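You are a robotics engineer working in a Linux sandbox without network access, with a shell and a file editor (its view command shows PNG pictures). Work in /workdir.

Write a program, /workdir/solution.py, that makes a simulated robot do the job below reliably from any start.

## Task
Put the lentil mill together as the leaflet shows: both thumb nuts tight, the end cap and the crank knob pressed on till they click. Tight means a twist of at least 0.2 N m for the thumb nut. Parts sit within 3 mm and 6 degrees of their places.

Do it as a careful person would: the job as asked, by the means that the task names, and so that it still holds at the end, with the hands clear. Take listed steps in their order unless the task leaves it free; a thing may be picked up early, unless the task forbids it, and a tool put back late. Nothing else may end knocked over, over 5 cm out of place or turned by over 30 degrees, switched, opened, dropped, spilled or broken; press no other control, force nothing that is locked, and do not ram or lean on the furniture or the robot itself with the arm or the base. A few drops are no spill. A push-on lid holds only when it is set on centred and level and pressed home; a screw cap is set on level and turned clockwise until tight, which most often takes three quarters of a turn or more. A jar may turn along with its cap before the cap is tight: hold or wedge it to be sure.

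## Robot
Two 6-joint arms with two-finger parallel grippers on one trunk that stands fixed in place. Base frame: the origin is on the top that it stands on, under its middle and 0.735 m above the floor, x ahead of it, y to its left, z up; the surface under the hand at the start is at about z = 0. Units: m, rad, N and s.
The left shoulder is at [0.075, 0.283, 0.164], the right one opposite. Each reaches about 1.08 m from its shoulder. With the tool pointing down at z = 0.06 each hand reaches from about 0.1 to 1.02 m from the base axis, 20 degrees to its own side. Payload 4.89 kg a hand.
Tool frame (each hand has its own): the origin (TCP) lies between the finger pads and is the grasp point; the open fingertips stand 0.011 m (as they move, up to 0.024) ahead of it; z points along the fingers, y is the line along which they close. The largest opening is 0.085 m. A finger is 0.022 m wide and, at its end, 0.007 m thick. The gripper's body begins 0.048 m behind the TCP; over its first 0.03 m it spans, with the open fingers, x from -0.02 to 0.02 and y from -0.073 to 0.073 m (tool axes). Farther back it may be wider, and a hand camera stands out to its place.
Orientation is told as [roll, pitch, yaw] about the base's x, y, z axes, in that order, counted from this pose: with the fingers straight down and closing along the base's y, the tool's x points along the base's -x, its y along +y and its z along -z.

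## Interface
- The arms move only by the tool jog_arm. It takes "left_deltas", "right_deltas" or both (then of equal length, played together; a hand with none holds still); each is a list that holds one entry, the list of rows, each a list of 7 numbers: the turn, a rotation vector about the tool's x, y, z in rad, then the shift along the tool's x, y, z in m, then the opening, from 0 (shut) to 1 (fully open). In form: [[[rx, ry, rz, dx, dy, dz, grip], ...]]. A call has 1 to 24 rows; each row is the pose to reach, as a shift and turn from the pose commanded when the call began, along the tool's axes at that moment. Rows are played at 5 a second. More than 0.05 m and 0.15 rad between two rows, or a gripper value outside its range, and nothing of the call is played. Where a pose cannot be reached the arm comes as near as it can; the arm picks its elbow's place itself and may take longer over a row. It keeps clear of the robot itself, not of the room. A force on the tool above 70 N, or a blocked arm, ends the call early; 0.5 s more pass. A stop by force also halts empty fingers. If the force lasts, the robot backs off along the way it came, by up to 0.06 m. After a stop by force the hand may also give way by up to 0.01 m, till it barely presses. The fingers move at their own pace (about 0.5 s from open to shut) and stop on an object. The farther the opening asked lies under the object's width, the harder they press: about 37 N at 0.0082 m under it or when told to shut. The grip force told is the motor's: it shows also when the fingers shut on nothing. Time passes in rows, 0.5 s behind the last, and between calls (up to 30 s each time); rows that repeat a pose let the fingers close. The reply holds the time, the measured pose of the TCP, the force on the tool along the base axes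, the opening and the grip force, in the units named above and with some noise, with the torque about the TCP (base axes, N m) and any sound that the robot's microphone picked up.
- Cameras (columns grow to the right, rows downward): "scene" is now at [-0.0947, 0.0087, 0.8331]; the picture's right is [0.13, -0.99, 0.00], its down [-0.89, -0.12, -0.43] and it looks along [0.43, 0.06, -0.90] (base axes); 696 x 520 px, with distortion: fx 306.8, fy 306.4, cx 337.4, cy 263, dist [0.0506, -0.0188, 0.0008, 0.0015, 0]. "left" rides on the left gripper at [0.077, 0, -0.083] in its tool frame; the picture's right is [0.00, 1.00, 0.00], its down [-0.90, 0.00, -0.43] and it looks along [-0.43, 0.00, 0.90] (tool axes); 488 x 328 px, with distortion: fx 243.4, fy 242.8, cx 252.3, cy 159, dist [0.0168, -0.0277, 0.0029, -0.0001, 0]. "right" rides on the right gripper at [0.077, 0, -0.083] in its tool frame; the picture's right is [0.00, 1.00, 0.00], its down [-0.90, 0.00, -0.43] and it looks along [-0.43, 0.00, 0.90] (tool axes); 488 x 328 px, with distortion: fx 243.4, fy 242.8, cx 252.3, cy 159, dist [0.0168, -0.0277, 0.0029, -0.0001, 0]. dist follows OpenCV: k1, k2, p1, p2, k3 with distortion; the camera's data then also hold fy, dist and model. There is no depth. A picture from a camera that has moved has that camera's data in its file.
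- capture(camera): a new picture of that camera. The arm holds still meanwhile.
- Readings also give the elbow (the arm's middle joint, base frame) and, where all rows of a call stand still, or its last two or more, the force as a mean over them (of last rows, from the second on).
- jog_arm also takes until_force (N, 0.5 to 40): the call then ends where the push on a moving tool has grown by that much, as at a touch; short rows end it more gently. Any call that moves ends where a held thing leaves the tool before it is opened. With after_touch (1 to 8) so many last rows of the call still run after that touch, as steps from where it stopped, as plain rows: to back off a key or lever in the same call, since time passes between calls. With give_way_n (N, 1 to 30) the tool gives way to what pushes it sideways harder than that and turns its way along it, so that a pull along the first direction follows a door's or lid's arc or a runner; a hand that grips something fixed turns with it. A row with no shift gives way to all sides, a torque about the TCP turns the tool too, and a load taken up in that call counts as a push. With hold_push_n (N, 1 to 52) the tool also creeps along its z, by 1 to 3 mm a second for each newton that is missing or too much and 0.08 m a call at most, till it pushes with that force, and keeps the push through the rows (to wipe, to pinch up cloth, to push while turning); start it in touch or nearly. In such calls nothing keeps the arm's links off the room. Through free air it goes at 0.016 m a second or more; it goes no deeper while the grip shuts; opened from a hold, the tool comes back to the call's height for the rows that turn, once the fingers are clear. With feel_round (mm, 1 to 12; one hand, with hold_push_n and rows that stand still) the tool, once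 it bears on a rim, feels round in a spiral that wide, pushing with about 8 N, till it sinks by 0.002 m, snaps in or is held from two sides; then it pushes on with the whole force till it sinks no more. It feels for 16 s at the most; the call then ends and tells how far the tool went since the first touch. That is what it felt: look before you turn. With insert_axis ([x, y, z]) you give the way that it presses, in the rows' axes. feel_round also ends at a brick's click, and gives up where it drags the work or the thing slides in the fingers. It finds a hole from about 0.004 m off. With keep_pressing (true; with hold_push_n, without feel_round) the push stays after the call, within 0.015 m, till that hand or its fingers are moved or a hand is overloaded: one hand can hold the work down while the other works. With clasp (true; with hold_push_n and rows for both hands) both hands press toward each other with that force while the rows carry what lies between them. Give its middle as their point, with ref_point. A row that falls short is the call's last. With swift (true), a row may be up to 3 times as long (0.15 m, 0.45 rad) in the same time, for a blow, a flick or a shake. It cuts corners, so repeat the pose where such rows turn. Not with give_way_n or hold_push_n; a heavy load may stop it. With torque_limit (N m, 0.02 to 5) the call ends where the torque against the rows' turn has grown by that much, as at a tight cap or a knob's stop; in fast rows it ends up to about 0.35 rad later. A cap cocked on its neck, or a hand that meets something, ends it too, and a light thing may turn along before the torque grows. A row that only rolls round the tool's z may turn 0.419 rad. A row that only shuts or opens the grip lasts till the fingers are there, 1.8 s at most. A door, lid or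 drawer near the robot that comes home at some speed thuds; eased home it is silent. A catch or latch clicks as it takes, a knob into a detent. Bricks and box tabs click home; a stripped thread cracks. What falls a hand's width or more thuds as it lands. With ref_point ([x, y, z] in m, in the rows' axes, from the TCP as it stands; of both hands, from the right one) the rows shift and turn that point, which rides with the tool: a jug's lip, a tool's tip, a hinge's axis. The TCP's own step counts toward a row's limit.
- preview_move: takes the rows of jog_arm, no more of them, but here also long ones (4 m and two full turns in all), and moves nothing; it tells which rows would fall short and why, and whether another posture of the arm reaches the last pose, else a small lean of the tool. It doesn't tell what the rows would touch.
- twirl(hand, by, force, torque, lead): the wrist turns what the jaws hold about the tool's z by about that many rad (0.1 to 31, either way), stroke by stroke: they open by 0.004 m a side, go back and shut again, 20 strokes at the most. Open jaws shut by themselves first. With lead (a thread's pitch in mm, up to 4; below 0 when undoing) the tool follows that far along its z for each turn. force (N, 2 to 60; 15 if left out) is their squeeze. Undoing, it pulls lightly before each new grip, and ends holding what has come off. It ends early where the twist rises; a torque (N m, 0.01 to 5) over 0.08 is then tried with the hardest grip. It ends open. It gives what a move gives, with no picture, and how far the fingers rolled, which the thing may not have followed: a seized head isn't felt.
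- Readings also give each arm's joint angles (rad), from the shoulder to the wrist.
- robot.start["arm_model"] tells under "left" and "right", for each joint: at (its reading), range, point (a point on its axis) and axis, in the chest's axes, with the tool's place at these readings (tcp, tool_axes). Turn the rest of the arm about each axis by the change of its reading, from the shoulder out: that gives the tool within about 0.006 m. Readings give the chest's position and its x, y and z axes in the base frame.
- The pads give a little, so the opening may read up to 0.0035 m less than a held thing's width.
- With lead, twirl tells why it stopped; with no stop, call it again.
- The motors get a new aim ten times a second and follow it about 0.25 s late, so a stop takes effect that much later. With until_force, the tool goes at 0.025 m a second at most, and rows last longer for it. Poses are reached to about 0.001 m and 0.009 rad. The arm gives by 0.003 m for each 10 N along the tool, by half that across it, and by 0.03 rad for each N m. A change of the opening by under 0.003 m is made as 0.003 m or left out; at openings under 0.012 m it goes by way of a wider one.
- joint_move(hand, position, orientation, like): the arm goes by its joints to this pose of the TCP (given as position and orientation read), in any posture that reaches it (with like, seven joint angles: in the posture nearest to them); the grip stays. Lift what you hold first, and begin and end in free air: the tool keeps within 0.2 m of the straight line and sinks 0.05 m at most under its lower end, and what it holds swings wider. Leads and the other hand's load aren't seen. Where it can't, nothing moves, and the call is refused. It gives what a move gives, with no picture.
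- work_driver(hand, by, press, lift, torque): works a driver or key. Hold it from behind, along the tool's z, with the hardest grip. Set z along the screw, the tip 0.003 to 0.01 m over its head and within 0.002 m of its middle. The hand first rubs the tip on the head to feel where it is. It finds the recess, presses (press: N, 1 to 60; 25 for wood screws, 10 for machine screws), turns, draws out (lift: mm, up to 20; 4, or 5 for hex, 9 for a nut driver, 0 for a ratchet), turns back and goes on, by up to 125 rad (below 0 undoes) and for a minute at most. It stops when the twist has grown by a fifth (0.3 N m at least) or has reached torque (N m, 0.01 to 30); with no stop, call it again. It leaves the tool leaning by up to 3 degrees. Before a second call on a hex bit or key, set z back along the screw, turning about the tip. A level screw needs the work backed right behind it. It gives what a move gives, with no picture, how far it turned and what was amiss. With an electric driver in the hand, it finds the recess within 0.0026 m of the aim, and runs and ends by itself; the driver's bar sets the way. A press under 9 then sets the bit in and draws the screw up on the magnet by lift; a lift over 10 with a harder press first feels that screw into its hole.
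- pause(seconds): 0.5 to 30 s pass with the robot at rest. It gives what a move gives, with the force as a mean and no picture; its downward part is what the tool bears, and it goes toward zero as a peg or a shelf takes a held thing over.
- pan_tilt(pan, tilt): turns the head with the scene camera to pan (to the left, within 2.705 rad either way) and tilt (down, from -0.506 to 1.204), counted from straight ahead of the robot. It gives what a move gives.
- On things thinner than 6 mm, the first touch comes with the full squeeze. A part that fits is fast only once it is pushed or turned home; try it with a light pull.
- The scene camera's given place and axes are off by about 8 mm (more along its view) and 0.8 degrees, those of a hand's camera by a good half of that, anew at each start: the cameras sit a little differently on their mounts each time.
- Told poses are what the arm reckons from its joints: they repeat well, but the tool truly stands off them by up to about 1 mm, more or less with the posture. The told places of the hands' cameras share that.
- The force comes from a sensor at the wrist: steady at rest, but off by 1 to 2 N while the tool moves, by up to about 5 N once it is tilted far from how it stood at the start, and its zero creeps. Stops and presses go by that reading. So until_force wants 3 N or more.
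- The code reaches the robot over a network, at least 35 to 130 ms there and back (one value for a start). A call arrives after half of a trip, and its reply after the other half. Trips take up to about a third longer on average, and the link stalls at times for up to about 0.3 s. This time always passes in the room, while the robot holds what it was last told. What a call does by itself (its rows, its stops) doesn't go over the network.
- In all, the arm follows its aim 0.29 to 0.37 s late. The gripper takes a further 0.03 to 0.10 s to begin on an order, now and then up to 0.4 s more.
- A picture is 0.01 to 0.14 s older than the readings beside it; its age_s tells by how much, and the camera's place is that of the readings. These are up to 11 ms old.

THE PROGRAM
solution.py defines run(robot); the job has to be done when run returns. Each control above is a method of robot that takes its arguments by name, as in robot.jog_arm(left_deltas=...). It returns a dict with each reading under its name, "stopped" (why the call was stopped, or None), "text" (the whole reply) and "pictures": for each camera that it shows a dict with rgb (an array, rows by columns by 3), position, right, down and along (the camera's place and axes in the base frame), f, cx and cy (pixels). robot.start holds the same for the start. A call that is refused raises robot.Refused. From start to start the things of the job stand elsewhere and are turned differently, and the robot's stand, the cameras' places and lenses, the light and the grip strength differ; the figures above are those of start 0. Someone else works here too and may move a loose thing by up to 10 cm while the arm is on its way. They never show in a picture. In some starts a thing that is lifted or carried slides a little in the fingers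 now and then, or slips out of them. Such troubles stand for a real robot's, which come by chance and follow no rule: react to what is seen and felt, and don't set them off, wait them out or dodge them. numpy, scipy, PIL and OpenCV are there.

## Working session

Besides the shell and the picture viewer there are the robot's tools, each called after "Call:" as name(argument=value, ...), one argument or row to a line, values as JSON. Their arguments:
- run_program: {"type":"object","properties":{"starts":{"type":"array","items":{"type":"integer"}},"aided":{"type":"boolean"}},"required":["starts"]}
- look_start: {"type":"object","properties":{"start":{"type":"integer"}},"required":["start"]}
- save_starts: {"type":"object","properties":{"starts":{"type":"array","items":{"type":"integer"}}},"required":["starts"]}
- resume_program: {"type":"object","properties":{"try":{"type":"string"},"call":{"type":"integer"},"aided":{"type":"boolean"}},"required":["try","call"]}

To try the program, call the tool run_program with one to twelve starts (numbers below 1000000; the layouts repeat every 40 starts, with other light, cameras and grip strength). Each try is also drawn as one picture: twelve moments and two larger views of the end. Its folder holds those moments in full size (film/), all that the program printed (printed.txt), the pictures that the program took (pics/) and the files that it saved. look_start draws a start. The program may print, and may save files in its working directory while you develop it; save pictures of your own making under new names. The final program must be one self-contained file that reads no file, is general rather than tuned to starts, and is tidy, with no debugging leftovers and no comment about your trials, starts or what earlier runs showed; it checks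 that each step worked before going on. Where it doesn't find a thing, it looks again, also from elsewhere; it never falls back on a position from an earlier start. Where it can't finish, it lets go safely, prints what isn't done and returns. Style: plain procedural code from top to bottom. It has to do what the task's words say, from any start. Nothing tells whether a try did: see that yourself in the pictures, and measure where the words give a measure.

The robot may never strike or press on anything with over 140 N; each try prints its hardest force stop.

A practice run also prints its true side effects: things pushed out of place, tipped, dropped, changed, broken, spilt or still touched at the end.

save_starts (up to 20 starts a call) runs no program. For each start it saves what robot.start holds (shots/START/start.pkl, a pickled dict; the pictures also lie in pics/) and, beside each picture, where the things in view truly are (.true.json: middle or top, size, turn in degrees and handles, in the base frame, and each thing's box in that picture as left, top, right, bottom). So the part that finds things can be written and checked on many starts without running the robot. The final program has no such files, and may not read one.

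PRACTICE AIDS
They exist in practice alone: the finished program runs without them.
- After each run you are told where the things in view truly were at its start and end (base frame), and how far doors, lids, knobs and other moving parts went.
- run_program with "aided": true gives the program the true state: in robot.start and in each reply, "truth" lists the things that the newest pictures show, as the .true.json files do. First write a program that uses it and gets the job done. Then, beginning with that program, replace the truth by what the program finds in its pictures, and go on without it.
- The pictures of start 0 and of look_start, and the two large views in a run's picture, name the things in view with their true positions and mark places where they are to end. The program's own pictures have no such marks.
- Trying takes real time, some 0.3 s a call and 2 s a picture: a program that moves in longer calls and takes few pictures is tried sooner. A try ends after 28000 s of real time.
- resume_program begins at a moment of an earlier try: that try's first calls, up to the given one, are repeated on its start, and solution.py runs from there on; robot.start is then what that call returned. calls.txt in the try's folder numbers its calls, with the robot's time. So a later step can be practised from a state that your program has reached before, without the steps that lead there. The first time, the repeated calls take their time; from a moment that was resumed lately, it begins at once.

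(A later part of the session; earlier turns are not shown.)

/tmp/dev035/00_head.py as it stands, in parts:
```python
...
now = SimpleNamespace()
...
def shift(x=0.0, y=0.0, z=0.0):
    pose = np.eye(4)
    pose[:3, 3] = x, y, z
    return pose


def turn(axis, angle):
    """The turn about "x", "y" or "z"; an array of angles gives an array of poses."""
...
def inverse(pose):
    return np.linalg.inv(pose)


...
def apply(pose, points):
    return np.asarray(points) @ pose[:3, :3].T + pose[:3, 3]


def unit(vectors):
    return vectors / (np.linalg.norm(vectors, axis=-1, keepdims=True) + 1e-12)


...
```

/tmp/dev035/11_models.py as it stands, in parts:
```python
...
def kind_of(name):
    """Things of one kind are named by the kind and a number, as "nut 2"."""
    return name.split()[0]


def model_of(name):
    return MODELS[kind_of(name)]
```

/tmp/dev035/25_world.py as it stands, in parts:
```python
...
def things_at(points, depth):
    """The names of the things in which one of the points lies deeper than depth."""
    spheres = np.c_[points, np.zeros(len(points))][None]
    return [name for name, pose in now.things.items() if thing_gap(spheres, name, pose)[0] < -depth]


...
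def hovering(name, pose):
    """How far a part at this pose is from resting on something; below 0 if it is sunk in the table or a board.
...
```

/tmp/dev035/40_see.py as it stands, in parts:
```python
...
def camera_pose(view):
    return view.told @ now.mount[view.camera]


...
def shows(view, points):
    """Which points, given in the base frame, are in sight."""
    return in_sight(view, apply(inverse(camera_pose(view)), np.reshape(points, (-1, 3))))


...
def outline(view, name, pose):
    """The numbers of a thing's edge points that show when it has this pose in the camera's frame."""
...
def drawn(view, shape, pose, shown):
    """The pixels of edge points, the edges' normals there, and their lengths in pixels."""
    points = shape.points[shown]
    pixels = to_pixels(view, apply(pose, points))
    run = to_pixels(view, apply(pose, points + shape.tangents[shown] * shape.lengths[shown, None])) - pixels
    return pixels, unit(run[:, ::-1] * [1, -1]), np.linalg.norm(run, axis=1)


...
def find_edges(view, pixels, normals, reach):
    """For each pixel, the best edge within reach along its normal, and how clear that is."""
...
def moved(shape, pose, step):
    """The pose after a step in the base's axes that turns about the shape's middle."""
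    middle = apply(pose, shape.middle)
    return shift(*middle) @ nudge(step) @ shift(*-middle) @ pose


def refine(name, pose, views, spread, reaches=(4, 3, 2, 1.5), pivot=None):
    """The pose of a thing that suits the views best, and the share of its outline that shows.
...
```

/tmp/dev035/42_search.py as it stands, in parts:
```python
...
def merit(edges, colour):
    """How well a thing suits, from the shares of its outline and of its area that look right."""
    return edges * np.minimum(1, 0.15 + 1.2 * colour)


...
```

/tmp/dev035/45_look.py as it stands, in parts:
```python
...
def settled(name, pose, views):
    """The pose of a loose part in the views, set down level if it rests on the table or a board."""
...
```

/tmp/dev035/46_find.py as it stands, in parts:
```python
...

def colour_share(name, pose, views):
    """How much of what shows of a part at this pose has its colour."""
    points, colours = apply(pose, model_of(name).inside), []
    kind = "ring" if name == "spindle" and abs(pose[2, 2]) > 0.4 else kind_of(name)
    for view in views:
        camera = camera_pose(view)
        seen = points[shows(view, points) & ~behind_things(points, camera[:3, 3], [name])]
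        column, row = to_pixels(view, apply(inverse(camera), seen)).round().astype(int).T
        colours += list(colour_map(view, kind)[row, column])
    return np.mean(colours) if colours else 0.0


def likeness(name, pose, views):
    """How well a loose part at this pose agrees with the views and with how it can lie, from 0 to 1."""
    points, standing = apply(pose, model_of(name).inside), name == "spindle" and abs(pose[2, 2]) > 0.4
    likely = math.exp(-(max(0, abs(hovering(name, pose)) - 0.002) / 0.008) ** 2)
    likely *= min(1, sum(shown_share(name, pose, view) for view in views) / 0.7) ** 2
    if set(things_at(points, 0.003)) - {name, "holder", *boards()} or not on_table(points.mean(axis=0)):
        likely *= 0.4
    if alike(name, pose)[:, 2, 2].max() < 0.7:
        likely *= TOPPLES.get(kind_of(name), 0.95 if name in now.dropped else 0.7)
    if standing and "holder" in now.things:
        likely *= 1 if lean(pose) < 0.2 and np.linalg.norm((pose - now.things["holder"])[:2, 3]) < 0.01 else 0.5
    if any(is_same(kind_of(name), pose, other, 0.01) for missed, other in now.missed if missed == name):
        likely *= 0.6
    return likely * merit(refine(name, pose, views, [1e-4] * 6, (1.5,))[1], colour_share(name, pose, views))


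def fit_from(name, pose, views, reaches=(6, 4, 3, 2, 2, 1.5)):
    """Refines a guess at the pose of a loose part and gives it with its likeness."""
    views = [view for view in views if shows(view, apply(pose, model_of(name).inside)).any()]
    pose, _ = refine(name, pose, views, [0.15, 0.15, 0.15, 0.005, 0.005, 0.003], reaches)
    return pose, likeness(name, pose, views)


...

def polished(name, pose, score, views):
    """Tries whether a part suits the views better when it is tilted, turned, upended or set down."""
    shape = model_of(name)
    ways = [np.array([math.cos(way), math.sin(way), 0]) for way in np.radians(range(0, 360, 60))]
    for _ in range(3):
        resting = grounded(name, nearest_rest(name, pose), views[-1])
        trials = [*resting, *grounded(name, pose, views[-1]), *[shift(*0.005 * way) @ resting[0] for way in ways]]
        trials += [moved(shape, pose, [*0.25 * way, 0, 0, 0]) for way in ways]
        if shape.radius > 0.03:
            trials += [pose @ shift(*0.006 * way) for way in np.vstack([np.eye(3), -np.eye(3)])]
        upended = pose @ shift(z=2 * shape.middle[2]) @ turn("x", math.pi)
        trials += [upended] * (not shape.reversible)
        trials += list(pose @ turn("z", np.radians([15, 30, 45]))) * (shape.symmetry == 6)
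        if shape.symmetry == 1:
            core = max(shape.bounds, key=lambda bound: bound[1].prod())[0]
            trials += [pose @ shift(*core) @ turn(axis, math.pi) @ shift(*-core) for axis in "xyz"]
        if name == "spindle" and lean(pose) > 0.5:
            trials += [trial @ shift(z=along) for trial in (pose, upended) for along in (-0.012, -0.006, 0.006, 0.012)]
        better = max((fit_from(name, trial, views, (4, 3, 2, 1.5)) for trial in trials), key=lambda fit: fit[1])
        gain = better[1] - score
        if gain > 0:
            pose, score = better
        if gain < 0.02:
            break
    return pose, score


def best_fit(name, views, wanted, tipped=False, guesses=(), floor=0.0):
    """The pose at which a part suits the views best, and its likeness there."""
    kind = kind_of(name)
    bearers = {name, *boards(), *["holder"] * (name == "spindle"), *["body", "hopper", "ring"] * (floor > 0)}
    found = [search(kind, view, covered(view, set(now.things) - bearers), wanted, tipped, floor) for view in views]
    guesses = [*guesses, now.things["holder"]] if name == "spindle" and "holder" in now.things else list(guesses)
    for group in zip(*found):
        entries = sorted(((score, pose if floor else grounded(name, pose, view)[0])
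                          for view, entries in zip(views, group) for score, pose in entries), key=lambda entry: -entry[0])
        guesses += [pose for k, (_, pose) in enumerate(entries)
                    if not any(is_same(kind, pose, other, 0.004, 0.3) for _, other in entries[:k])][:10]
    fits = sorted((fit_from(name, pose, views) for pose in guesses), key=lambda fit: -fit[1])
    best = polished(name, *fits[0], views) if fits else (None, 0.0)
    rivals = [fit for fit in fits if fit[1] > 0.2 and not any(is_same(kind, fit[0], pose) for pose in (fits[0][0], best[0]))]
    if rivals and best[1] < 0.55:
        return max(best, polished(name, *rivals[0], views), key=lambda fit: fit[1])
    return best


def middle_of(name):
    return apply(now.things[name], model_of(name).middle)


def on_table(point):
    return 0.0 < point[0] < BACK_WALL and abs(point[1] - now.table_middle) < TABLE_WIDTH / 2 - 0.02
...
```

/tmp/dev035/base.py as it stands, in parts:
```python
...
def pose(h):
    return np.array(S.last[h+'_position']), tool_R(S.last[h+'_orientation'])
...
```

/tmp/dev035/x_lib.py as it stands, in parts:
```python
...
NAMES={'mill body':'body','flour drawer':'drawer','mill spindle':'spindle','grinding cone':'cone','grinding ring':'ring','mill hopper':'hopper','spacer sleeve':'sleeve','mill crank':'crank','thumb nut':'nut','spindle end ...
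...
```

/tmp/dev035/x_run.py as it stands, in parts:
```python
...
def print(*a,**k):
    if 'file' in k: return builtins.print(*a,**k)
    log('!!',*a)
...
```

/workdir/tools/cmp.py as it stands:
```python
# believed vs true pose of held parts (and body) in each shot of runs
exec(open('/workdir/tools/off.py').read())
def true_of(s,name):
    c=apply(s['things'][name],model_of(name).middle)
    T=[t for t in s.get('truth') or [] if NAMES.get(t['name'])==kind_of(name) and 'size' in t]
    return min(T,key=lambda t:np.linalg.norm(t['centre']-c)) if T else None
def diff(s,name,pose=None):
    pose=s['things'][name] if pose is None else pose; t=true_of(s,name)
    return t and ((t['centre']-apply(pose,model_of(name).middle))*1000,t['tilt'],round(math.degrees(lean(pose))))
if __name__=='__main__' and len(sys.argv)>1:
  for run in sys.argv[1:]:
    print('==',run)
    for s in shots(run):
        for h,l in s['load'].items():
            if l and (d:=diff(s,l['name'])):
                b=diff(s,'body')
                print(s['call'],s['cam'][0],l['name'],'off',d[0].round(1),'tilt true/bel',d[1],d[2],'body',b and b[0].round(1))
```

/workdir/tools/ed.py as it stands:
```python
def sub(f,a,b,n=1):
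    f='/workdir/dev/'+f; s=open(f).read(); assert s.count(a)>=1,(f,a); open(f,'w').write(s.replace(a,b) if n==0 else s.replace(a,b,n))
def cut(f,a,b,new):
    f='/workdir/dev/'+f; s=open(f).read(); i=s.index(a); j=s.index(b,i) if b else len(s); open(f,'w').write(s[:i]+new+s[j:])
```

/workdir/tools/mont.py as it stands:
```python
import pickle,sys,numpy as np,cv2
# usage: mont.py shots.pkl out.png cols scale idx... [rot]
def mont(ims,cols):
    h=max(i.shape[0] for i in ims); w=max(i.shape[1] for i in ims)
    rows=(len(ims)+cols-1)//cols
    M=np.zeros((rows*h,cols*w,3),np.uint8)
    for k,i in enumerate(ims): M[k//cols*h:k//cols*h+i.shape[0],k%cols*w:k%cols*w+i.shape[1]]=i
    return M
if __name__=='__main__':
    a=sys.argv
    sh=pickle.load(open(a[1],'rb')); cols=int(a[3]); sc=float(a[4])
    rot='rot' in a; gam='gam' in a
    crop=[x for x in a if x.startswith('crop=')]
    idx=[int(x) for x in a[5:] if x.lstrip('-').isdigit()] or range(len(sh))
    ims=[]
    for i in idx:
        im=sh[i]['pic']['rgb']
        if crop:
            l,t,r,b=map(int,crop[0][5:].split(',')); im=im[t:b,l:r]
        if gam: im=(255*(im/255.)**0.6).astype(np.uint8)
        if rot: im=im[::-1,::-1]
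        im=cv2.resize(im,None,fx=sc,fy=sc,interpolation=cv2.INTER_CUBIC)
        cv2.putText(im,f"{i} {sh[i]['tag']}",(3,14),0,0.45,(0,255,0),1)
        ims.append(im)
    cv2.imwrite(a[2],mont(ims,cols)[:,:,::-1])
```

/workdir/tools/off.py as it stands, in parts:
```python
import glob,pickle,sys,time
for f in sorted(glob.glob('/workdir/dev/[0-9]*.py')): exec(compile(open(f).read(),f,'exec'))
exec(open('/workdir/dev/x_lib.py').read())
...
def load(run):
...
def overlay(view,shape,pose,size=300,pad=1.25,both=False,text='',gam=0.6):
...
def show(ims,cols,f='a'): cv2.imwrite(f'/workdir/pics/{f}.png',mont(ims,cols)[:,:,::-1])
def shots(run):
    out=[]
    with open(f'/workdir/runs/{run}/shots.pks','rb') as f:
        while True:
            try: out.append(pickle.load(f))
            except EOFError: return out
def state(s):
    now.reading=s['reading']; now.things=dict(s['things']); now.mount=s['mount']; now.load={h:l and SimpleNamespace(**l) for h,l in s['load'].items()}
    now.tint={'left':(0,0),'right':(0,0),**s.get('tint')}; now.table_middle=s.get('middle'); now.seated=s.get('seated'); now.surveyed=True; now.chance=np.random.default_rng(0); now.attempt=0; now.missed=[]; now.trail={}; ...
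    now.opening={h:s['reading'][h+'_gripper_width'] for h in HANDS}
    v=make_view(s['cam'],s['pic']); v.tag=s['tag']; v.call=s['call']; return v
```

View /workdir/pics/a.png

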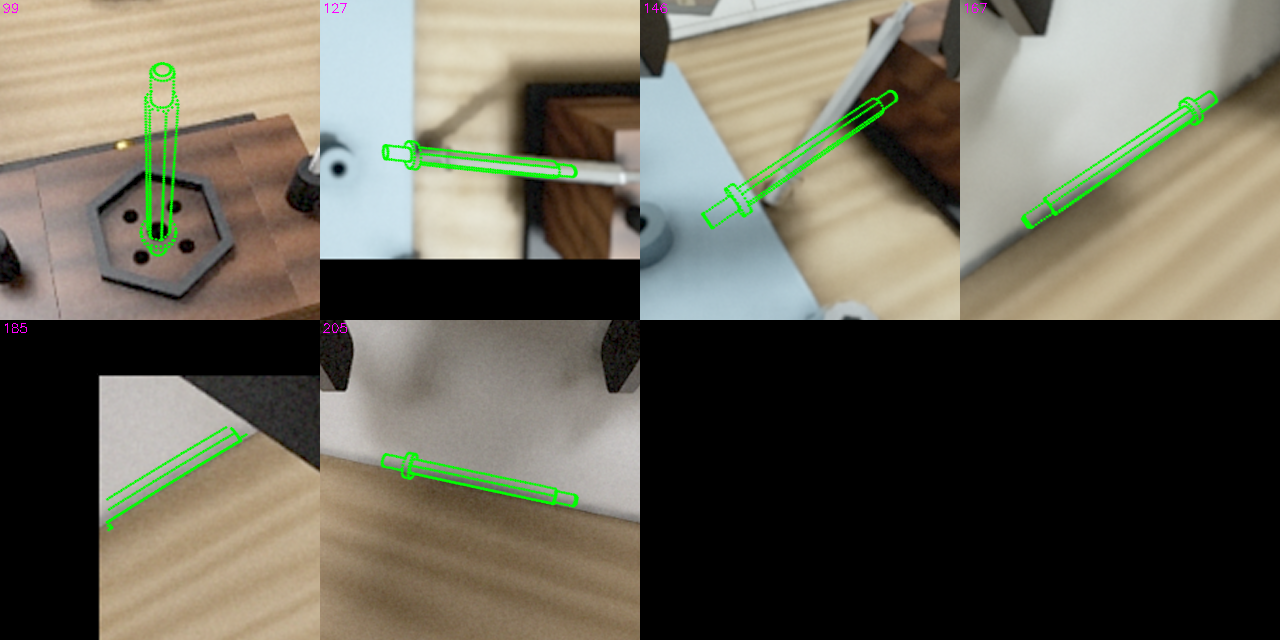

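```bash
cd /workdir; cat tools/reinspect.py tools/two.sh tools/resurvey.py tools/ed.py; cat dev/47_survey.py
```

```text
# replays close-up pairs: two.sh tools/reinspect.py "031 032" "drawer crank" 
import sys,re; A_=sys.argv[1:]; sys.argv=sys.argv[:1]
exec(open('/workdir/tools/cmp.py').read())
log=lambda *a:None
R=[]
for d in sorted(sum((glob.glob(f'/workdir/runs/{r}*') for r in A_[1].split()),[]))[int(A_[0])::2]:
    L=[(int(m[1]),m[2]) for l in open(d+'/log.txt') if (m:=re.match(r'\[(\d+) \d+s\] inspect (\w+( \d(?= \d))?) ',l))]
    S={s['call']:s for s in shots(d[14:])}; seen=set()
    for (a,na),(b,nb) in zip(L,L[1:]):
        if na!=nb or b-a>6 or a not in S or b not in S or na not in S[b]['things'] or na not in S[a]['things'] or kind_of(na) not in A_[2].split(): continue
        t=true_of(S[b],na); ta=true_of(S[a],na)
        if not t or not ta or np.linalg.norm(np.subtract(t['centre'],ta['centre']))>0.0015: continue
        c=apply(S[b]['things'][na],model_of(na).middle); key=(na,tuple(t['centre']))
        if np.linalg.norm(c-t['centre'])>0.03 or key in seen or (len(A_)>3 and not 5<t['tilt']): continue
        seen.add(key)
        V=[state(S[a])]; t0=time.time(); p=now.things[na]
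        for k in range(2):
            if k: V.append(state(S[b]))
            now.things[na]=p; c=middle_of(na); q,sc=best_fit(na,V,lambda q:np.linalg.norm(q-c)<0.05,True,[p]); p=q
        p=settled(na,p,V)[0]; e,tt,tb=diff(S[b],na,p)
        if model_of(na).reversible: tt,tb=min(tt,180-tt),min(tb,180-tb)
        R.append((d[14:],b,na,sc,min(likeness(na,p,[v]) for v in V),np.linalg.norm(e),abs(tt-tb),tt,time.time()-t0))
print(len(R),'mean score %.3f time %.1f'%(np.mean([r[3] for r in R]),np.mean([r[-1] for r in R])))
for r in R:
    if r[5]>2.5 or r[6]>8 or r[3]<0.4 or r[4]<0.25: print('%s %d %s %.2f %.2f e%.1f t%d (tilt %d)'%r[:8])
#!/bin/bash
export MALLOC_MMAP_THRESHOLD_=1000000000 MALLOC_TRIM_THRESHOLD_=1000000000 OMP_NUM_THREADS=1 OPENBLAS_NUM_THREADS=1; cd /workdir; f=$1; shift
python3 $f 0 "$@" > /tmp/a.txt 2>&1 & python3 $f 1 "$@" > /tmp/b.txt 2>&1; wait; cat /tmp/a.txt /tmp/b.txt
# replays find_parts on the saved surveys of runs: two.sh tools/resurvey.py 033 031
import sys; A_=sys.argv[1:]; sys.argv=sys.argv[:1]
exec(open('/workdir/tools/cmp.py').read())
def replay(d):
    global log
    S=shots(d[14:]); k=next((i for i,s in enumerate(S) if 'board 1' in s['things']),None)
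    if k is None: return
    S0=[s for s in S[:k] if s['tag'] in('survey','body') and s['cam']!='scene']; V=[state(s) for s in S0]; state(S[k])
    T={}
    for s in S[:k]:
        for t in s['truth'] or []:
            if 'size' in t: T[(t['name'],)+tuple(np.round(t['centre'][:2],2))]=t
    now.things={n:P for n,P in now.things.items() if kind_of(n) in('body','board','leaflet')}; now.seated=[]
    sides={h:[v for v in V if v.tag=='survey' and v.camera==h] for h in HANDS}; sc={}
    log=lambda n,s,*a: sc.__setitem__(n,s); t0=time.time(); find_parts(sides,V); out=[]
    for n in SEATS:
        if n not in now.things: out.append('-%s(%.2f)'%(n,sc[n])); continue
        r=diff({'truth':list(T.values()),'things':now.things},n)
        if not r: out.append('?%s(%.2f)'%(n,sc[n])); continue
        e=np.linalg.norm(r[0]); tt=abs(r[1]-r[2]) if not model_of(n).reversible else abs(min(r[1],180-r[1])-min(r[2],180-r[2]))
        if e>6 or tt>25 or sc[n]<0.45: out.append('%s(%.2f e%d t%d)'%(n,sc[n],e,tt))
    print(d[14:],'%.0fs'%(time.time()-t0),*out,flush=True)
for d in sorted(sum((glob.glob(f'/workdir/runs/{r}*') for r in A_[1:]),[]))[int(A_[0])::2]: replay(d)
def sub(f,a,b,n=1):
    f='/workdir/dev/'+f; s=open(f).read(); assert s.count(a)>=1,(f,a); open(f,'w').write(s.replace(a,b) if n==0 else s.replace(a,b,n))
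def cut(f,a,b,new):
    f='/workdir/dev/'+f; s=open(f).read(); i=s.index(a); j=s.index(b,i) if b else len(s); open(f,'w').write(s[:i]+new+s[j:])
# ---------------------------------------------------------------------------------------------
# The first look round
# ---------------------------------------------------------------------------------------------

def floor_grid(xs, ys):
    return np.stack(np.meshgrid(xs, ys, [0.0]), axis=-1).reshape(-1, 3)


def table_middle(view, about):
    """How far to the left the table's middle lies: where most of what shows has the table's tint."""
    near = floor_grid(np.arange(-0.04, 0.15, 0.01), np.arange(-0.3, 0.3, 0.01))
    wood = np.median(tints(view, near[shows(view, near)]), axis=0)
    xs, ys = np.arange(-0.06, 0.74, 0.01), np.arange(-1.1, 1.1, 0.005)
    points = floor_grid(xs, ys)
    votes = np.where(np.abs(tints(view, points) - wood) @ [1, 1] < 0.17, 1, -0.3) * shows(view, points)
    fit = ndimage.uniform_filter1d(votes.reshape(len(ys), -1).mean(axis=1), round(TABLE_WIDTH / 0.005), mode="constant")
    return ys[np.where(np.abs(ys - about) < 0.12, fit, -1).argmax()]


def spot_body():
    """Finds the body roughly with the scene camera, and gives the picture that shows it."""
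    for pan in (None, 0.0, 0.4, -0.4):
        if pan is not None:
            record(now.robot.pan_tilt(pan=pan, tilt=1.1))
        scene, fits = take_view("scene"), [(None, 0.0)]
        for _, pose in search("body", scene, covered(scene, []), lambda point: 0.1 < point[0] < 0.55, count=10)[0]:
            pose = shift(z=-pose[2, 3]) @ pose
            fits.append(refine("body", pose, [scene], [1e-4, 1e-4, 0.1, 0.015, 0.015, 0.002], (8, 6, 4, 3, 2)))
        pose, share = max(fits, key=lambda fit: fit[1])
        log("body", share)
        if share > 0.35:
            move_mill(pose)
            return scene
    raise Failed("the body of the mill is not to be seen")


def table_tint(views):
    """The tint of the bare table in one camera's views: the commonest one among the warm ones."""
    points = floor_grid(np.arange(0, 0.72, 0.01), now.table_middle + np.arange(-0.66, 0.66, 0.01))
    found = np.vstack([tints(view, points[shows(view, points)]) for view in views])
    warmth = found @ [1, -1]
    return np.median(found[warmth > np.percentile(warmth, 55)], axis=0)


def find_footprints(views):
    """Finds the leaflet and the two boards: rectangles where the pictures do not show the bare table."""
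    pitch = 0.004
    xs, ys = np.arange(0, 0.76, pitch), now.table_middle + np.arange(-0.68, 0.68, pitch)
    points = floor_grid(xs, ys)
    strange = np.full((len(views), len(points)), np.inf)
    for row, view in zip(strange, views):
        seen = shows(view, points)
        row[seen] = np.abs(tints(view, points[seen]) - now.tint[view.camera]).sum(axis=1)
    strange = np.sort(strange, axis=0)[np.isfinite(strange).sum(axis=0) // 2 % len(views), np.arange(len(points))]
    strange = (np.minimum(strange / 0.25 - 1, 1) * np.isfinite(strange)).reshape(len(ys), -1)
    x, y, _ = (points - [0, now.table_middle, 0]).T.reshape(3, len(ys), -1)
    around = floor_grid(*[np.arange(-65, 66) * pitch] * 2)
    for name, place, turns in (("leaflet", (x > 0.55) & (np.abs(y) < 0.25), range(-110, -69, 2)),
                               ("board 1", y > 0.15, range(0, 180, 2)), ("board 2", y < -0.15, range(0, 180, 2))):
        shape, fits = model_of(name), []
        for angle in np.radians(turns):
            outside = (np.abs(apply(turn("z", -angle), around)) - shape.bounds[0][1])[:, :2].max(axis=1)
            kernel = np.where(outside < -0.016, 0.2, -np.sign(outside) * (outside < 0.016)).reshape(131, 131)
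            scores = np.where(place, cv2.filter2D(strange, -1, kernel, borderType=cv2.BORDER_CONSTANT), -np.inf)
            fits.append((scores.max(), shift(*points[scores.argmax()]) @ turn("z", angle) @ shift(*-shape.middle[:2])))
        pose = max(fits, key=lambda fit: fit[0])[1]
        fits = [refine(name, shift(y=y) @ pose, views, [1e-4, 1e-4, 0.05, 0.01, 0.01, 3e-4], (8, 6, 4, 3, 2))
                for y in (np.arange(-3, 4) * 0.012 if name == "leaflet" else [0])]
        now.things[name], share = max(fits, key=lambda fit: fit[1])
        log(name, share)


def find_parts(sides, views):
    """Finds the parts, the big ones first, so that they cannot be taken for small ones.

    Each is sought in the views of that side of the table where it is laid out, and then in all.
    Gives the names of those that did not show clearly.
    """
    doubtful = []
    for name in ("hopper", "drawer", "crank", "spindle", "ring", "cone", "knob", "nut 1", "nut 2", "cap", "sleeve"):
        holders = [now.things["board 1"] @ shift(x, 0, BOARD_TOP) for x in (-0.08, 0.08)] * (name == "spindle")
        for seeing in filter(None, [sides["left" if name in ("drawer", "spindle", "cone", "ring") else "right"], views]):
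            pose, score = best_fit(name, seeing, on_table, guesses=holders)
            if score > 0.35:
                now.things[name] = pose
                break
        log(name, score)
        if score < 0.42:
            doubtful.append(name)
        if name == "spindle" and name in now.things and lean(pose) < 0.2:
            now.things["holder"] = shift(*pose[:2, 3], BOARD_TOP)
    return doubtful


def survey():
    """Finds the room, the body, how the cameras sit, and the parts."""
    now.things, now.mount = {}, {camera: np.eye(4) for camera in (*HANDS, "scene")}
    now.table_middle = table_middle(spot_body(), now.things["body"][1, 3])
    clear_hands()
    record(now.robot.pan_tilt(pan=math.atan2(now.table_middle, 0.5), tilt=1.1))
    views, sides = [take_view("scene")], {}
    for side, sign in (("right", -1), ("left", 1)):
        hand = other_hand(side) if side in now.blind else side
        now.tag = 'survey'  # DEV
        inner, outer = now.table_middle + sign * np.array([0.13, 0.39])
        places = [(0.44, outer), (0.25, outer), (0.17, sign * 0.23), (0.25, inner), (0.44, inner)]
        sides[side] = [view for place in places if (view := overview(hand, (*place, 0)))]
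        now.tag = 'body'  # DEV
        views += sides[side] + body_views(side)
        park(hand)
    if calibrate([view for view in views if shows(view, middle_of("body"))[0]]) < 0.45:
        raise Failed("the pictures of the body do not agree")
    now.table_middle = table_middle(views[0], now.things["body"][1, 3])
    for camera in {view.camera for view in views}:
        now.tint[camera] = table_tint([view for view in views if view.camera == camera])
    find_footprints(views)
    doubtful = find_parts(sides, views[1:])
    now.surveyed = True
    for name in doubtful:
        inspect(name)
```

```bash
cd /workdir; cat > tools/mkpairs.py <<'E'
# caches pairs of consecutive close-ups: /tmp/pairs.pkl
import sys,re; sys.argv=sys.argv[:1]
exec(open('/workdir/tools/cmp.py').read())
R=[]
for d in sorted(sum((glob.glob(f'/workdir/runs/{r}*') for r in '031 032 033 034 035 036 037'.split()),[])):
    if not os.path.exists(d+'/log.txt'): continue
    L=[(int(m[1]),m[2],len(re.findall(r'\d\.\d+|\b0\b',m[3]))) for l in open(d+'/log.txt') if (m:=re.match(r'\[(\d+) \d+s\] inspect (\w+(?: \d(?= \d))?) ([^\[]*)',l))]
    S={s['call']:s for s in shots(d[14:])}; seen={}; first={}
    for s in S.values():
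        for t in s['truth'] or []:
            if 'size' in t: first.setdefault((t['name'],tuple(np.round(t['centre'],2))),s['call'])
    for (a,na,ka),(b,nb,kb) in zip(L,L[1:]):
        if na!=nb or b-a>8 or kb<3 or a not in S or b not in S or na not in S[b]['things'] or na not in S[a]['things']: continue
        t=true_of(S[b],na); ta=true_of(S[a],na)
        if t and ta and np.linalg.norm(np.subtract(t['centre'],ta['centre']))>0.0015: continue
        c=apply(S[a]['things'][na],model_of(na).middle)
        dist=np.linalg.norm(c-t['centre']) if t else 1
        cls='absent' if dist>0.11 else 'skip' if dist>0.085 or not ta else 'dropped' if first[(t['name'],tuple(np.round(t['centre'],2)))]>50 else 'tilted' if t['tilt']>5 else 'plain'
        key=(na,cls,tuple(t['centre']) if t and cls!='absent' else 0)
        seen[key]=seen.get(key,0)+1
        if cls=='skip' or seen[key]>{'absent':6,'dropped':3}.get(cls,1): continue
        R.append((d[14:],b,na,cls,S[a],S[b]))
import collections; print(collections.Counter((r[3]) for r in R)); print(collections.Counter((kind_of(r[2])) for r in R if r[3]=='dropped'));print(collections.Counter((kind_of(r[2])) for r in R if r[3]=='absent'))
rng=np.random.default_rng(0)
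R=[r for r in R if r[3]!='plain' or rng.random()<0.15]
pickle.dump(R,open('/tmp/pairs.pkl','wb'))
E
python3 tools/mkpairs.py; ls -la /tmp/pairs.pkl
cat > tools/pairs.py <<'E'
# two.sh tools/pairs.py TAG "classes" "kinds|all" [devdir] ; results in /tmp/res_TAG_k.pkl
import sys; A_=sys.argv[1:]; sys.argv=sys.argv[:1]
src=open('/workdir/tools/off.py').read()
if len(A_)>4: src=src.replace('/workdir/dev/[0-9]',A_[4]+'/[0-9]')
exec(src); exec(open('/workdir/tools/cmp.py').read().split('\n',2)[2])
log=lambda *a:None
P=[r for r in pickle.load(open('/tmp/pairs.pkl','rb')) if r[3] in A_[2].split() and (A_[3]=='all' or kind_of(r[2]) in A_[3].split())][int(A_[0])::2]
R={}
for run,b,na,cls,sa,sb in P:
    V=[state(sa)]; t0=time.time(); p=now.things[na]
    for k in range(2):
        if k: V.append(state(sb)); now.dropped={na} if cls!='plain' and cls!='tilted' else set()
        now.things[na]=p; c=middle_of(na); q,sc=best_fit(na,V,lambda q:np.linalg.norm(q-c)<0.05,True,[p]); p=q
        if not k: sc1=sc
    each=min(likeness(na,p,[v]) for v in V)
    p=settled(na,p,V)[0]; e,tt,tb=diff(sb,na,p) or (np.ones(3)*999,0,0)
    if model_of(na).reversible: tt,tb=min(tt,180-tt),min(tb,180-tb)
    R[run,b,na,cls]=dict(first=sc1,score=sc,each=each,e=np.linalg.norm(e),t=abs(tt-tb),tilt=tt,time=time.time()-t0,pose=p)
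pickle.dump(R,open(f'/tmp/res_{A_[1]}_{A_[0]}.pkl','wb'))
E
cat > tools/pairsum.py <<'E'
import sys,pickle,numpy as np
def res(tag): return {k:v for i in (0,1) for k,v in pickle.load(open(f'/tmp/res_{tag}_{i}.pkl','rb')).items()}
if __name__=='__main__':
  for tag in sys.argv[1:]:
    tag,*th=tag.split(':'); a,b=map(float,th) if th else (0.35,0.25)
    R=res(tag); print('==',tag,len(R),'time %.1f'%np.mean([r['time'] for r in R.values()]))
    for cls in ('plain','tilted','dropped','absent'):
        Q=[r for k,r in R.items() if k[3]==cls]
        if not Q: continue
        ok=lambda r:r['e']<3.5 and r['t']<12; acc=lambda r:r['score']>a and r['each']>b
        print(cls,len(Q),'right+accepted',sum(ok(r) and acc(r) for r in Q),'right+rejected',sum(ok(r) and not acc(r) for r in Q),'WRONG+accepted',sum(not ok(r) and acc(r) for r in Q),'wrong+rejected',sum(not ok(r) and not acc(r) for r in Q),'mean %.2f first %.2f'%(np.mean([r['score'] for r in Q]),np.mean([r['first'] for r in Q])))
E
time tools/two.sh tools/pairs.py old "plain tilted dropped absent" "spindle cone" /tmp/dev035; python3 tools/pairsum.py old
```

```text
Counter({'plain': 484, 'dropped': 237, 'tilted': 97, 'absent': 43})
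Counter({'cone': 59, 'drawer': 50, 'knob': 33, 'nut': 22, 'spindle': 18, 'crank': 17, 'cap': 14, 'ring': 9, 'hopper': 8, 'sleeve': 7})
Counter({'spindle': 13, 'cone': 12, 'sleeve': 6, 'cap': 6, 'knob': 5, 'ring': 1})
-rw-r--r-- 1 agent agent 420910356 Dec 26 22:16 /tmp/pairs.pkl
== old 122 time 5.5
plain 13 right+accepted 13 right+rejected 0 WRONG+accepted 0 wrong+rejected 0 mean 0.55 first 0.56
tilted 7 right+accepted 7 right+rejected 0 WRONG+accepted 0 wrong+rejected 0 mean 0.64 first 0.65
dropped 77 right+accepted 67 right+rejected 3 WRONG+accepted 0 wrong+rejected 7 mean 0.55 first 0.44
absent 25 right+accepted 3 right+rejected 0 WRONG+accepted 2 wrong+rejected 20 mean 0.28 first 0.26
real	5m46.038s
user	11m4.236s
sys	0m0.675s
```

```bash
cd /workdir; cat > /tmp/e.py <<'E'
exec(open('/workdir/tools/ed.py').read())
sub('46_find.py','''def colour_share(''','''def outline_shares(name, pose, views):
    """How much of a part's outline shows as edges: in all, and in that direction in which least of it does."""
    ways = turn("z", np.arange(32) * math.pi / 32)[:, :2, 0]
    shares, sizes = [(0.0, 0.0)], [1e-9]
    for view in views:
        local = inverse(camera_pose(view)) @ pose
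        if len(shown := outline(view, name, local)) >= 8:
            pixels, normals, lengths = drawn(view, model_of(name), local, shown)
            edges, clear = find_edges(view, pixels, normals, 1.5)
            hits = clear * np.exp(-((edges - pixels) ** 2).sum(axis=1))
            weights = np.minimum(lengths, 6)[:, None] * (normals @ ways.T) ** 2
            shares.append(((hits @ weights).sum() / weights.sum(), (hits @ weights / (weights.sum(axis=0) + 1)).min()))
            sizes.append(weights.sum())
    return np.average(shares, axis=0, weights=sizes)


def colour_share(''')
E
python3 /tmp/e.py; cat > /tmp/a.py <<'E'
import sys; sys.path.insert(0,'/workdir/tools')
exec(open('/workdir/tools/cmp.py').read().split("if __name__")[0])
from pairsum import res
R=res('old'); out={}
for run,b,na,cls,sa,sb in pickle.load(open('/tmp/pairs.pkl','rb')):
    V=[state(sa),state(sb)]
    if (run,b,na,cls) in R:
        r=R[run,b,na,cls]; ok=r['e']<3.5 and r['t']<12; p=r['pose']
    elif cls!='absent':
        p=now.things[na]; d=diff(sb,na,p); ok=True
        if not d or np.linalg.norm(d[0])>3: continue
        p=refine(na,p,V,[.1,.1,.1,.003,.003,.003])[0]
    else: continue
    o=outline_shares(na,p,V); old=refine(na,p,V,[1e-4]*6,(1.5,))[1]
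    out.setdefault((kind_of(na),ok),[]).append([old,*o,o[1]/o[0]])
    if na=='spindle':
        up=fit_from(na,p@shift(z=0.122)@turn('x',math.pi),V,(4,3,2,1.5))[0]
        print(run,b,cls,ok,'tilt',r['tilt'],o,'upended',outline_shares(na,up,V))
for k,v in sorted(out.items()): print(k,len(v),np.mean(v,0),np.min(v,0) if k[1] else np.max(v,0))
E
python3 /tmp/a.py
```

```text
031_start14 72 plain True tilt 0 [0.54 0.4 ] upended [0.36 0.13]
031_start14 96 absent True tilt 92 [0.5  0.22] upended [0.48 0.22]
031_start14 112 dropped True tilt 92 [0.58 0.26] upended [0.52 0.13]
031_start14 117 dropped True tilt 92 [0.54 0.31] upended [0.47 0.13]
031_start14 129 dropped True tilt 92 [0.52 0.2 ] upended [0.48 0.14]
031_start14 140 absent True tilt 92 [0.55 0.27] upended [0.5  0.11]
031_start14 155 absent True tilt 92 [0.56 0.36] upended [0.52 0.19]
031_start14 163 absent False tilt 92 [0.24 0.01] upended [0.25 0.01]
031_start14 165 absent False tilt 92 [0.1  0.07] upended [0.07 0.06]
031_start14 167 absent False tilt 92 [0.19 0.02] upended [0.19 0.02]
032_start0 116 absent False tilt 0 [0.37 0.03] upended [0.36 0.03]
032_start0 125 dropped True tilt 0 [0.53 0.29] upended [0.43 0.14]
032_start0 127 dropped True tilt 0 [0.52 0.26] upended [0.41 0.12]
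032_start0 129 dropped True tilt 0 [0.51 0.33] upended [0.38 0.12]
032_start0 137 dropped True tilt 92 [0.57 0.31] upended [0.48 0.08]
032_start10 80 plain True tilt 0 [0.49 0.42] upended [0.37 0.14]
032_start21 148 dropped True tilt 92 [0.55 0.25] upended [0.51 0.1 ]
032_start21 167 dropped True tilt 92 [0.61 0.2 ] upended [0.58 0.09]
032_start21 185 dropped True tilt 92 [0.6 0.4] upended [0.52 0.16]
032_start21 216 dropped True tilt 92 [0.57 0.26] upended [0.52 0.08]
032_start21 226 dropped True tilt 92 [0.52 0.32] upended [0.43 0.11]
033_start17 103 plain True tilt 0 [0.44 0.34] upended [0.33 0.13]
033_start22 124 plain True tilt 0 [0.39 0.28] upended [0.29 0.1 ]
033_start22 159 dropped True tilt 87 [0.52 0.28] upended [0.48 0.11]
033_start23 77 plain True tilt 0 [0.42 0.39] upended [0.29 0.1 ]
033_start33 84 plain True tilt 0 [0.61 0.44] upended [0.46 0.15]
034_start4 107 plain True tilt 0 [0.5  0.47] upended [0.32 0.09]
035_start42 108 plain True tilt 0 [0.47 0.26] upended [0.36 0.05]
035_start42 132 dropped True tilt 92 [0.53 0.24] upended [0.47 0.11]
035_start42 149 dropped True tilt 92 [0.62 0.34] upended [0.57 0.23]
035_start47 132 dropped False tilt 50 [0.24 0.1 ] upended [0.23 0.1 ]
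035_start47 146 dropped False tilt 50 [0.2  0.07] upended [0.24 0.11]
035_start47 167 absent False tilt 50 [0.3 0. ] upended [0.26 0.01]
035_start47 169 absent False tilt 50 [0.26 0.  ] upended [0.26 0.01]
035_start47 171 absent False tilt 50 [0.36 0.  ] upended [0.36 0.  ]
035_start47 191 absent False tilt 50 [0.28 0.01] upended [0.29 0.01]
035_start47 207 absent False tilt 50 [0.37 0.01] upended [0.36 0.  ]
035_start47 219 absent False tilt 50 [0.28 0.01] upended [0.28 0.  ]
035_start47 322 dropped False tilt 50 [0.42 0.21] upended [0.44 0.18]
('cap', True) 22 [0.67 0.67 0.6  0.89] [0.51 0.51 0.44 0.78]
('cone', False) 16 [0.26 0.26 0.09 0.33] [0.35 0.35 0.23 0.81]
('cone', True) 67 [0.61 0.61 0.55 0.9 ] [0.46 0.46 0.4  0.81]
('crank', True) 18 [0.65 0.65 0.57 0.88] [0.41 0.41 0.28 0.7 ]
('drawer', True) 64 [0.68 0.68 0.61 0.9 ] [0.46 0.46 0.4  0.8 ]
('hopper', True) 27 [0.73 0.73 0.7  0.95] [0.66 0.66 0.56 0.77]
('knob', True) 64 [0.64 0.64 0.53 0.82] [0.46 0.46 0.4  0.64]
('nut', True) 34 [0.62 0.62 0.55 0.89] [0.49 0.49 0.36 0.73]
('ring', True) 26 [0.66 0.66 0.61 0.92] [0.51 0.51 0.45 0.85]
('sleeve', True) 14 [0.72 0.72 0.67 0.92] [0.54 0.54 0.47 0.88]
('spindle', False) 13 [0.28 0.28 0.04 0.17] [0.42 0.42 0.21 0.66]
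('spindle', True) 26 [0.53 0.53 0.31 0.6 ] [0.39 0.39 0.2  0.32]
```

```bash
cd /workdir; cat > /tmp/e.py <<'E'
exec(open('/workdir/tools/ed.py').read())
cut('46_find.py','def outline_shares(','def colour_share(','''def outline_share(name, pose, views):
    """How much of a part's outline shows as edges.

    The direction in which least of it does counts as much as all the rest, or any long edge would pass for a part.
    """
    ways = turn("z", np.arange(32) * math.pi / 32)[:, :2, 0]
    shares, sizes = [(0.0, 0.0)], [1e-9]
    for view in views:
        local = inverse(camera_pose(view)) @ pose
        if len(shown := outline(view, name, local)) >= 8:
            pixels, normals, lengths = drawn(view, model_of(name), local, shown)
            edges, clear = find_edges(view, pixels, normals, 1.5)
            hits = clear * np.exp(-((edges - pixels) ** 2).sum(axis=1))
            weights = np.minimum(lengths, 6)[:, None] * (normals @ ways.T) ** 2
            shares.append(((hits @ weights).sum() / weights.sum(), (hits @ weights / (weights.sum(axis=0) + 1)).min()))
            sizes.append(weights.sum())
    return math.sqrt(np.average(shares, axis=0, weights=sizes).prod() / (0.6 if name == "spindle" else 0.85))


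''')
sub('46_find.py','merit(refine(name, pose, views, [1e-4] * 6, (1.5,))[1], colour_share','merit(outline_share(name, pose, views), colour_share')
sub('46_find.py','if standing and "holder" in now.things:','if standing and "holder" in now.things and name not in now.dropped:')
sub('46_find.py','''def polished(''','''def upended(name, pose):
    return pose @ shift(z=2 * model_of(name).middle[2]) @ turn("x", math.pi)


def crossed(name, poses, views):
    """Gives poses at which a part looks in each of two views much as at the pose given for that view."""
    shape, eyes = model_of(name), np.array([camera_pose(view)[:3, 3] for view in views])
    middles = np.array([apply(pose, shape.middle) for pose in poses])
    rays = unit(middles - eyes)
    normals = unit(np.cross(rays, [pose[:3, 2] for pose in poses]))
    weights = np.array([1.001 * np.eye(3) - np.outer(ray, ray) + 9 * np.outer(normal, normal)
                        for ray, normal in zip(rays, normals)])
    middle = np.linalg.solve(weights.sum(axis=0), np.einsum("kij,kj->i", weights, middles))
    yield from (shift(*middle - own) @ pose for own, pose in zip(middles, poses))
    if shape.symmetry >= 6:
        aim = Rotation.align_vectors([unit(np.cross(*normals) + 1e-6)], [poses[0][:3, 2]])[0].as_rotvec()
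        aimed = moved(shape, poses[0], [*aim, *middle - middles[0]])
        for along in np.arange(-3, 4) * 0.008 if name == "spindle" else [0]:
            yield from (pose @ shift(z=along) for pose in (aimed, upended(name, aimed)))


def polished(''')
sub('46_find.py','''        upended = pose @ shift(z=2 * shape.middle[2]) @ turn("x", math.pi)
        trials += [upended] * (not shape.reversible)
''','''        trials += [upended(name, pose)] * (not shape.reversible)
''')
sub('46_find.py','''            trials += [trial @ shift(z=along) for trial in (pose, upended) for along in (-0.012, -0.006, 0.006, 0.012)]''',
'''            trials += [trial @ shift(z=along * 0.006) for trial in (pose, upended(name, pose))
                       for along in (-4, -3, -2, -1, 1, 2, 3, 4)]''')
sub('46_find.py','''    if rivals and best[1] < 0.55:
        return max(best, polished(name, *rivals[0], views), key=lambda fit: fit[1])
    return best
''','''    if rivals and best[1] < 0.55:
        best = max(best, polished(name, *rivals[0], views), key=lambda fit: fit[1])
    if len(views) == 2 and best[1] < 0.5:
        singles = [[fit_from(name, pose, [view])[0] for _, pose in sorted(sum(groups, []), key=lambda entry: -entry[0])[:3]]
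                   for view, groups in zip(views, found)]
        fits = [fit_from(name, pose, views) for pair in itertools.product(*singles) for pose in crossed(name, pair, views)]
        if fits:
            best = max(best, polished(name, *max(fits, key=lambda fit: fit[1]), views), key=lambda fit: fit[1])
    return best
''')
E
python3 /tmp/e.py; cat > tools/seeks.py <<'E'
# two.sh tools/seeks.py TAG "runs" [devdir]: replays 'seek' pictures
import sys,re; A_=sys.argv[1:]; sys.argv=sys.argv[:1]
src=open('/workdir/tools/off.py').read()
if len(A_)>3: src=src.replace('/workdir/dev/[0-9]',A_[3]+'/[0-9]')
exec(src); exec(open('/workdir/tools/cmp.py').read().split('\n',2)[2])
log=lambda *a:None
R={}
for d in sorted(sum((glob.glob(f'/workdir/runs/{r}*') for r in A_[2].split()),[])):
    L=[(int(m[1]),m[2],float(m[3])) for l in open(d+'/log.txt') if (m:=re.match(r'\[(\d+) \d+s\] seek (\w+(?: \d(?= \d+(?:\.\d+)? \d))?) (\S+)',l))]
    if not L: continue
    S={s['call']:s for s in shots(d[14:])}; cnt={}
    for j,(c,na,floor) in enumerate(L):
        if c not in S: continue
        v=state(S[c]); now.dropped={na}
        T=[np.array(t['centre']) for t in S[c]['truth'] or [] if NAMES.get(t['name'])==kind_of(na)]
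        T=[t for t in T if not any(kind_of(o)==kind_of(na) and np.linalg.norm(middle_of(o)-t)<0.01 for o in now.things)]
        there=bool(T) and shows(v,T[0])[0] and (T[0][2]>0.065)==(floor>0)
        key=(na,there,tuple(T[0]) if T else 0); cnt[key]=cnt.get(key,0)+1
        if cnt[key]>3 or j%2!=int(A_[0]): continue
        axis=now.things['body'][:2,3]; t0=time.time()
        wanted=(lambda point: np.linalg.norm(point[:2]-axis)<0.1) if floor else on_table
        p,sc=best_fit(na,[v],wanted,tipped=True,floor=floor)
        R[d[14:],c,na,there]=dict(score=sc,e=np.linalg.norm(apply(p,model_of(na).middle)-T[0])*1000 if T and p is not None else 999,time=time.time()-t0,pose=p)
pickle.dump(R,open(f'/tmp/res_{A_[1]}_{A_[0]}.pkl','wb'))
E
time tools/two.sh tools/pairs.py new "plain tilted dropped absent" "spindle cone"; python3 tools/pairsum.py old new; python3 - <<'E'
import sys; sys.path.insert(0,'/workdir/tools')
from pairsum import res
O,N=res('old'),res('new')
for k in N:
    o,n=O[k],N[k]
    ok=n['e']<3.5 and n['t']<12; acc=n['score']>.35 and n['each']>.25
    if ok!=acc or (k[3]=='dropped' and not ok): print(*k,'old %.2f %.2f e%.0f t%d'%(o['score'],o['each'],o['e'],o['t']),'new %.2f %.2f e%.0f t%d'%(n['score'],n['each'],n['e'],n['t']),'tilt',n['tilt'])
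E
```

```text
== old 122 time 5.5
plain 13 right+accepted 13 right+rejected 0 WRONG+accepted 0 wrong+rejected 0 mean 0.55 first 0.56
tilted 7 right+accepted 7 right+rejected 0 WRONG+accepted 0 wrong+rejected 0 mean 0.64 first 0.65
dropped 77 right+accepted 67 right+rejected 3 WRONG+accepted 0 wrong+rejected 7 mean 0.55 first 0.44
absent 25 right+accepted 3 right+rejected 0 WRONG+accepted 2 wrong+rejected 20 mean 0.28 first 0.26
== new 122 time 7.8
plain 13 right+accepted 13 right+rejected 0 WRONG+accepted 0 wrong+rejected 0 mean 0.61 first 0.62
tilted 7 right+accepted 7 right+rejected 0 WRONG+accepted 0 wrong+rejected 0 mean 0.65 first 0.68
dropped 77 right+accepted 73 right+rejected 0 WRONG+accepted 0 wrong+rejected 4 mean 0.57 first 0.43
absent 25 right+accepted 3 right+rejected 0 WRONG+accepted 0 wrong+rejected 22 mean 0.16 first 0.13
034_start4 346 cone dropped old 0.31 0.13 e9 t74 new 0.30 0.21 e5 t1 tilt 117
035_start41 158 cone dropped old 0.28 0.23 e5 t62 new 0.25 0.23 e13 t1 tilt 53
035_start47 146 spindle dropped old 0.19 0.06 e26 t48 new 0.39 0.18 e6 t7 tilt 50
035_start41 156 cone dropped old 0.25 0.13 e9 t45 new 0.22 0.13 e8 t35 tilt 53
real	8m8.735s
user	15m45.486s
sys	0m3.581s
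```

```bash
cd /workdir; cat > /tmp/a.py <<'E'
import sys; sys.path.insert(0,'/workdir/tools')
exec(open('/workdir/tools/cmp.py').read().split("if __name__")[0])
from pairsum import res
R=res('new'); ims=[]
for run,b,na,cls,sa,sb in pickle.load(open('/tmp/pairs.pkl','rb')):
    if (run,b) in (('034_start4',346),('035_start41',158),('035_start47',146),('035_start41',156)):
        V=[state(sa),state(sb)]; now.dropped={na}; p=R[run,b,na,cls]['pose']
        ims+=[overlay(v,model_of(na),p,size=300,pad=1.5,text=f'{run} {b}') for v in V]
        q=shift(*(true_of(sb,na)['centre']-apply(p,model_of(na).middle)))@p
        q2,sc=fit_from(na,q,V); q2,sc2=polished(na,q2,sc,V)
        for r in (p,q2): print(run,b,diff(sb,na,r),'hover',hovering(na,r),things_at(apply(r,model_of(na).inside),0.003),[round(outline_share(na,r,[v]),2) for v in V],colour_share(na,r,V),likeness(na,r,V))
show(ims,4)
E
python3 /tmp/a.py
```

```text
034_start4 346 (array([ 1.34,  5.04, -0.13]), 117, 116) hover 0.0002632892690514633 ['cone'] [0.28, 0.18] 0.98317903 0.22446848
034_start4 346 (array([-1.25,  3.04,  0.32]), 117, 108) hover -0.0013879905049603413 ['cone'] [0.27, 0.19] 0.9661185 0.21471295
035_start41 156 (array([-0.78, -7.76, -2.15]), 53, 88) hover 0.0002457721953541339 ['cone'] [0.32, 0.14] 0.9686258 0.21792525
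035_start41 156 (array([ 0.04,  0.15, -1.15]), 53, 53) hover 0.0005560171351854659 ['cone'] [0.69, 0.63] 0.92796725 0.62725663
035_start41 158 (array([-0.28, -9.71,  8.08]), 53, 52) hover 0.0 ['cone'] [0.23, 0.26] 0.94350094 0.23145747
035_start41 158 (array([ 2.01, -4.31, -2.15]), 53, 31) hover 0.0 ['cone'] [0.25, 0.34] 0.9448869 0.30019292
035_start47 146 (array([-0.29, -4.3 , -4.8 ]), 50, 43) hover -0.0004104260662553738 ['spindle'] [0.55, 0.19] 0.88021183 0.39598742
035_start47 146 (array([-0.92, -0.04, -1.2 ]), 50, 50) hover 0.000917479376358033 ['spindle'] [0.64, 0.38] 1.0 0.50913286
```

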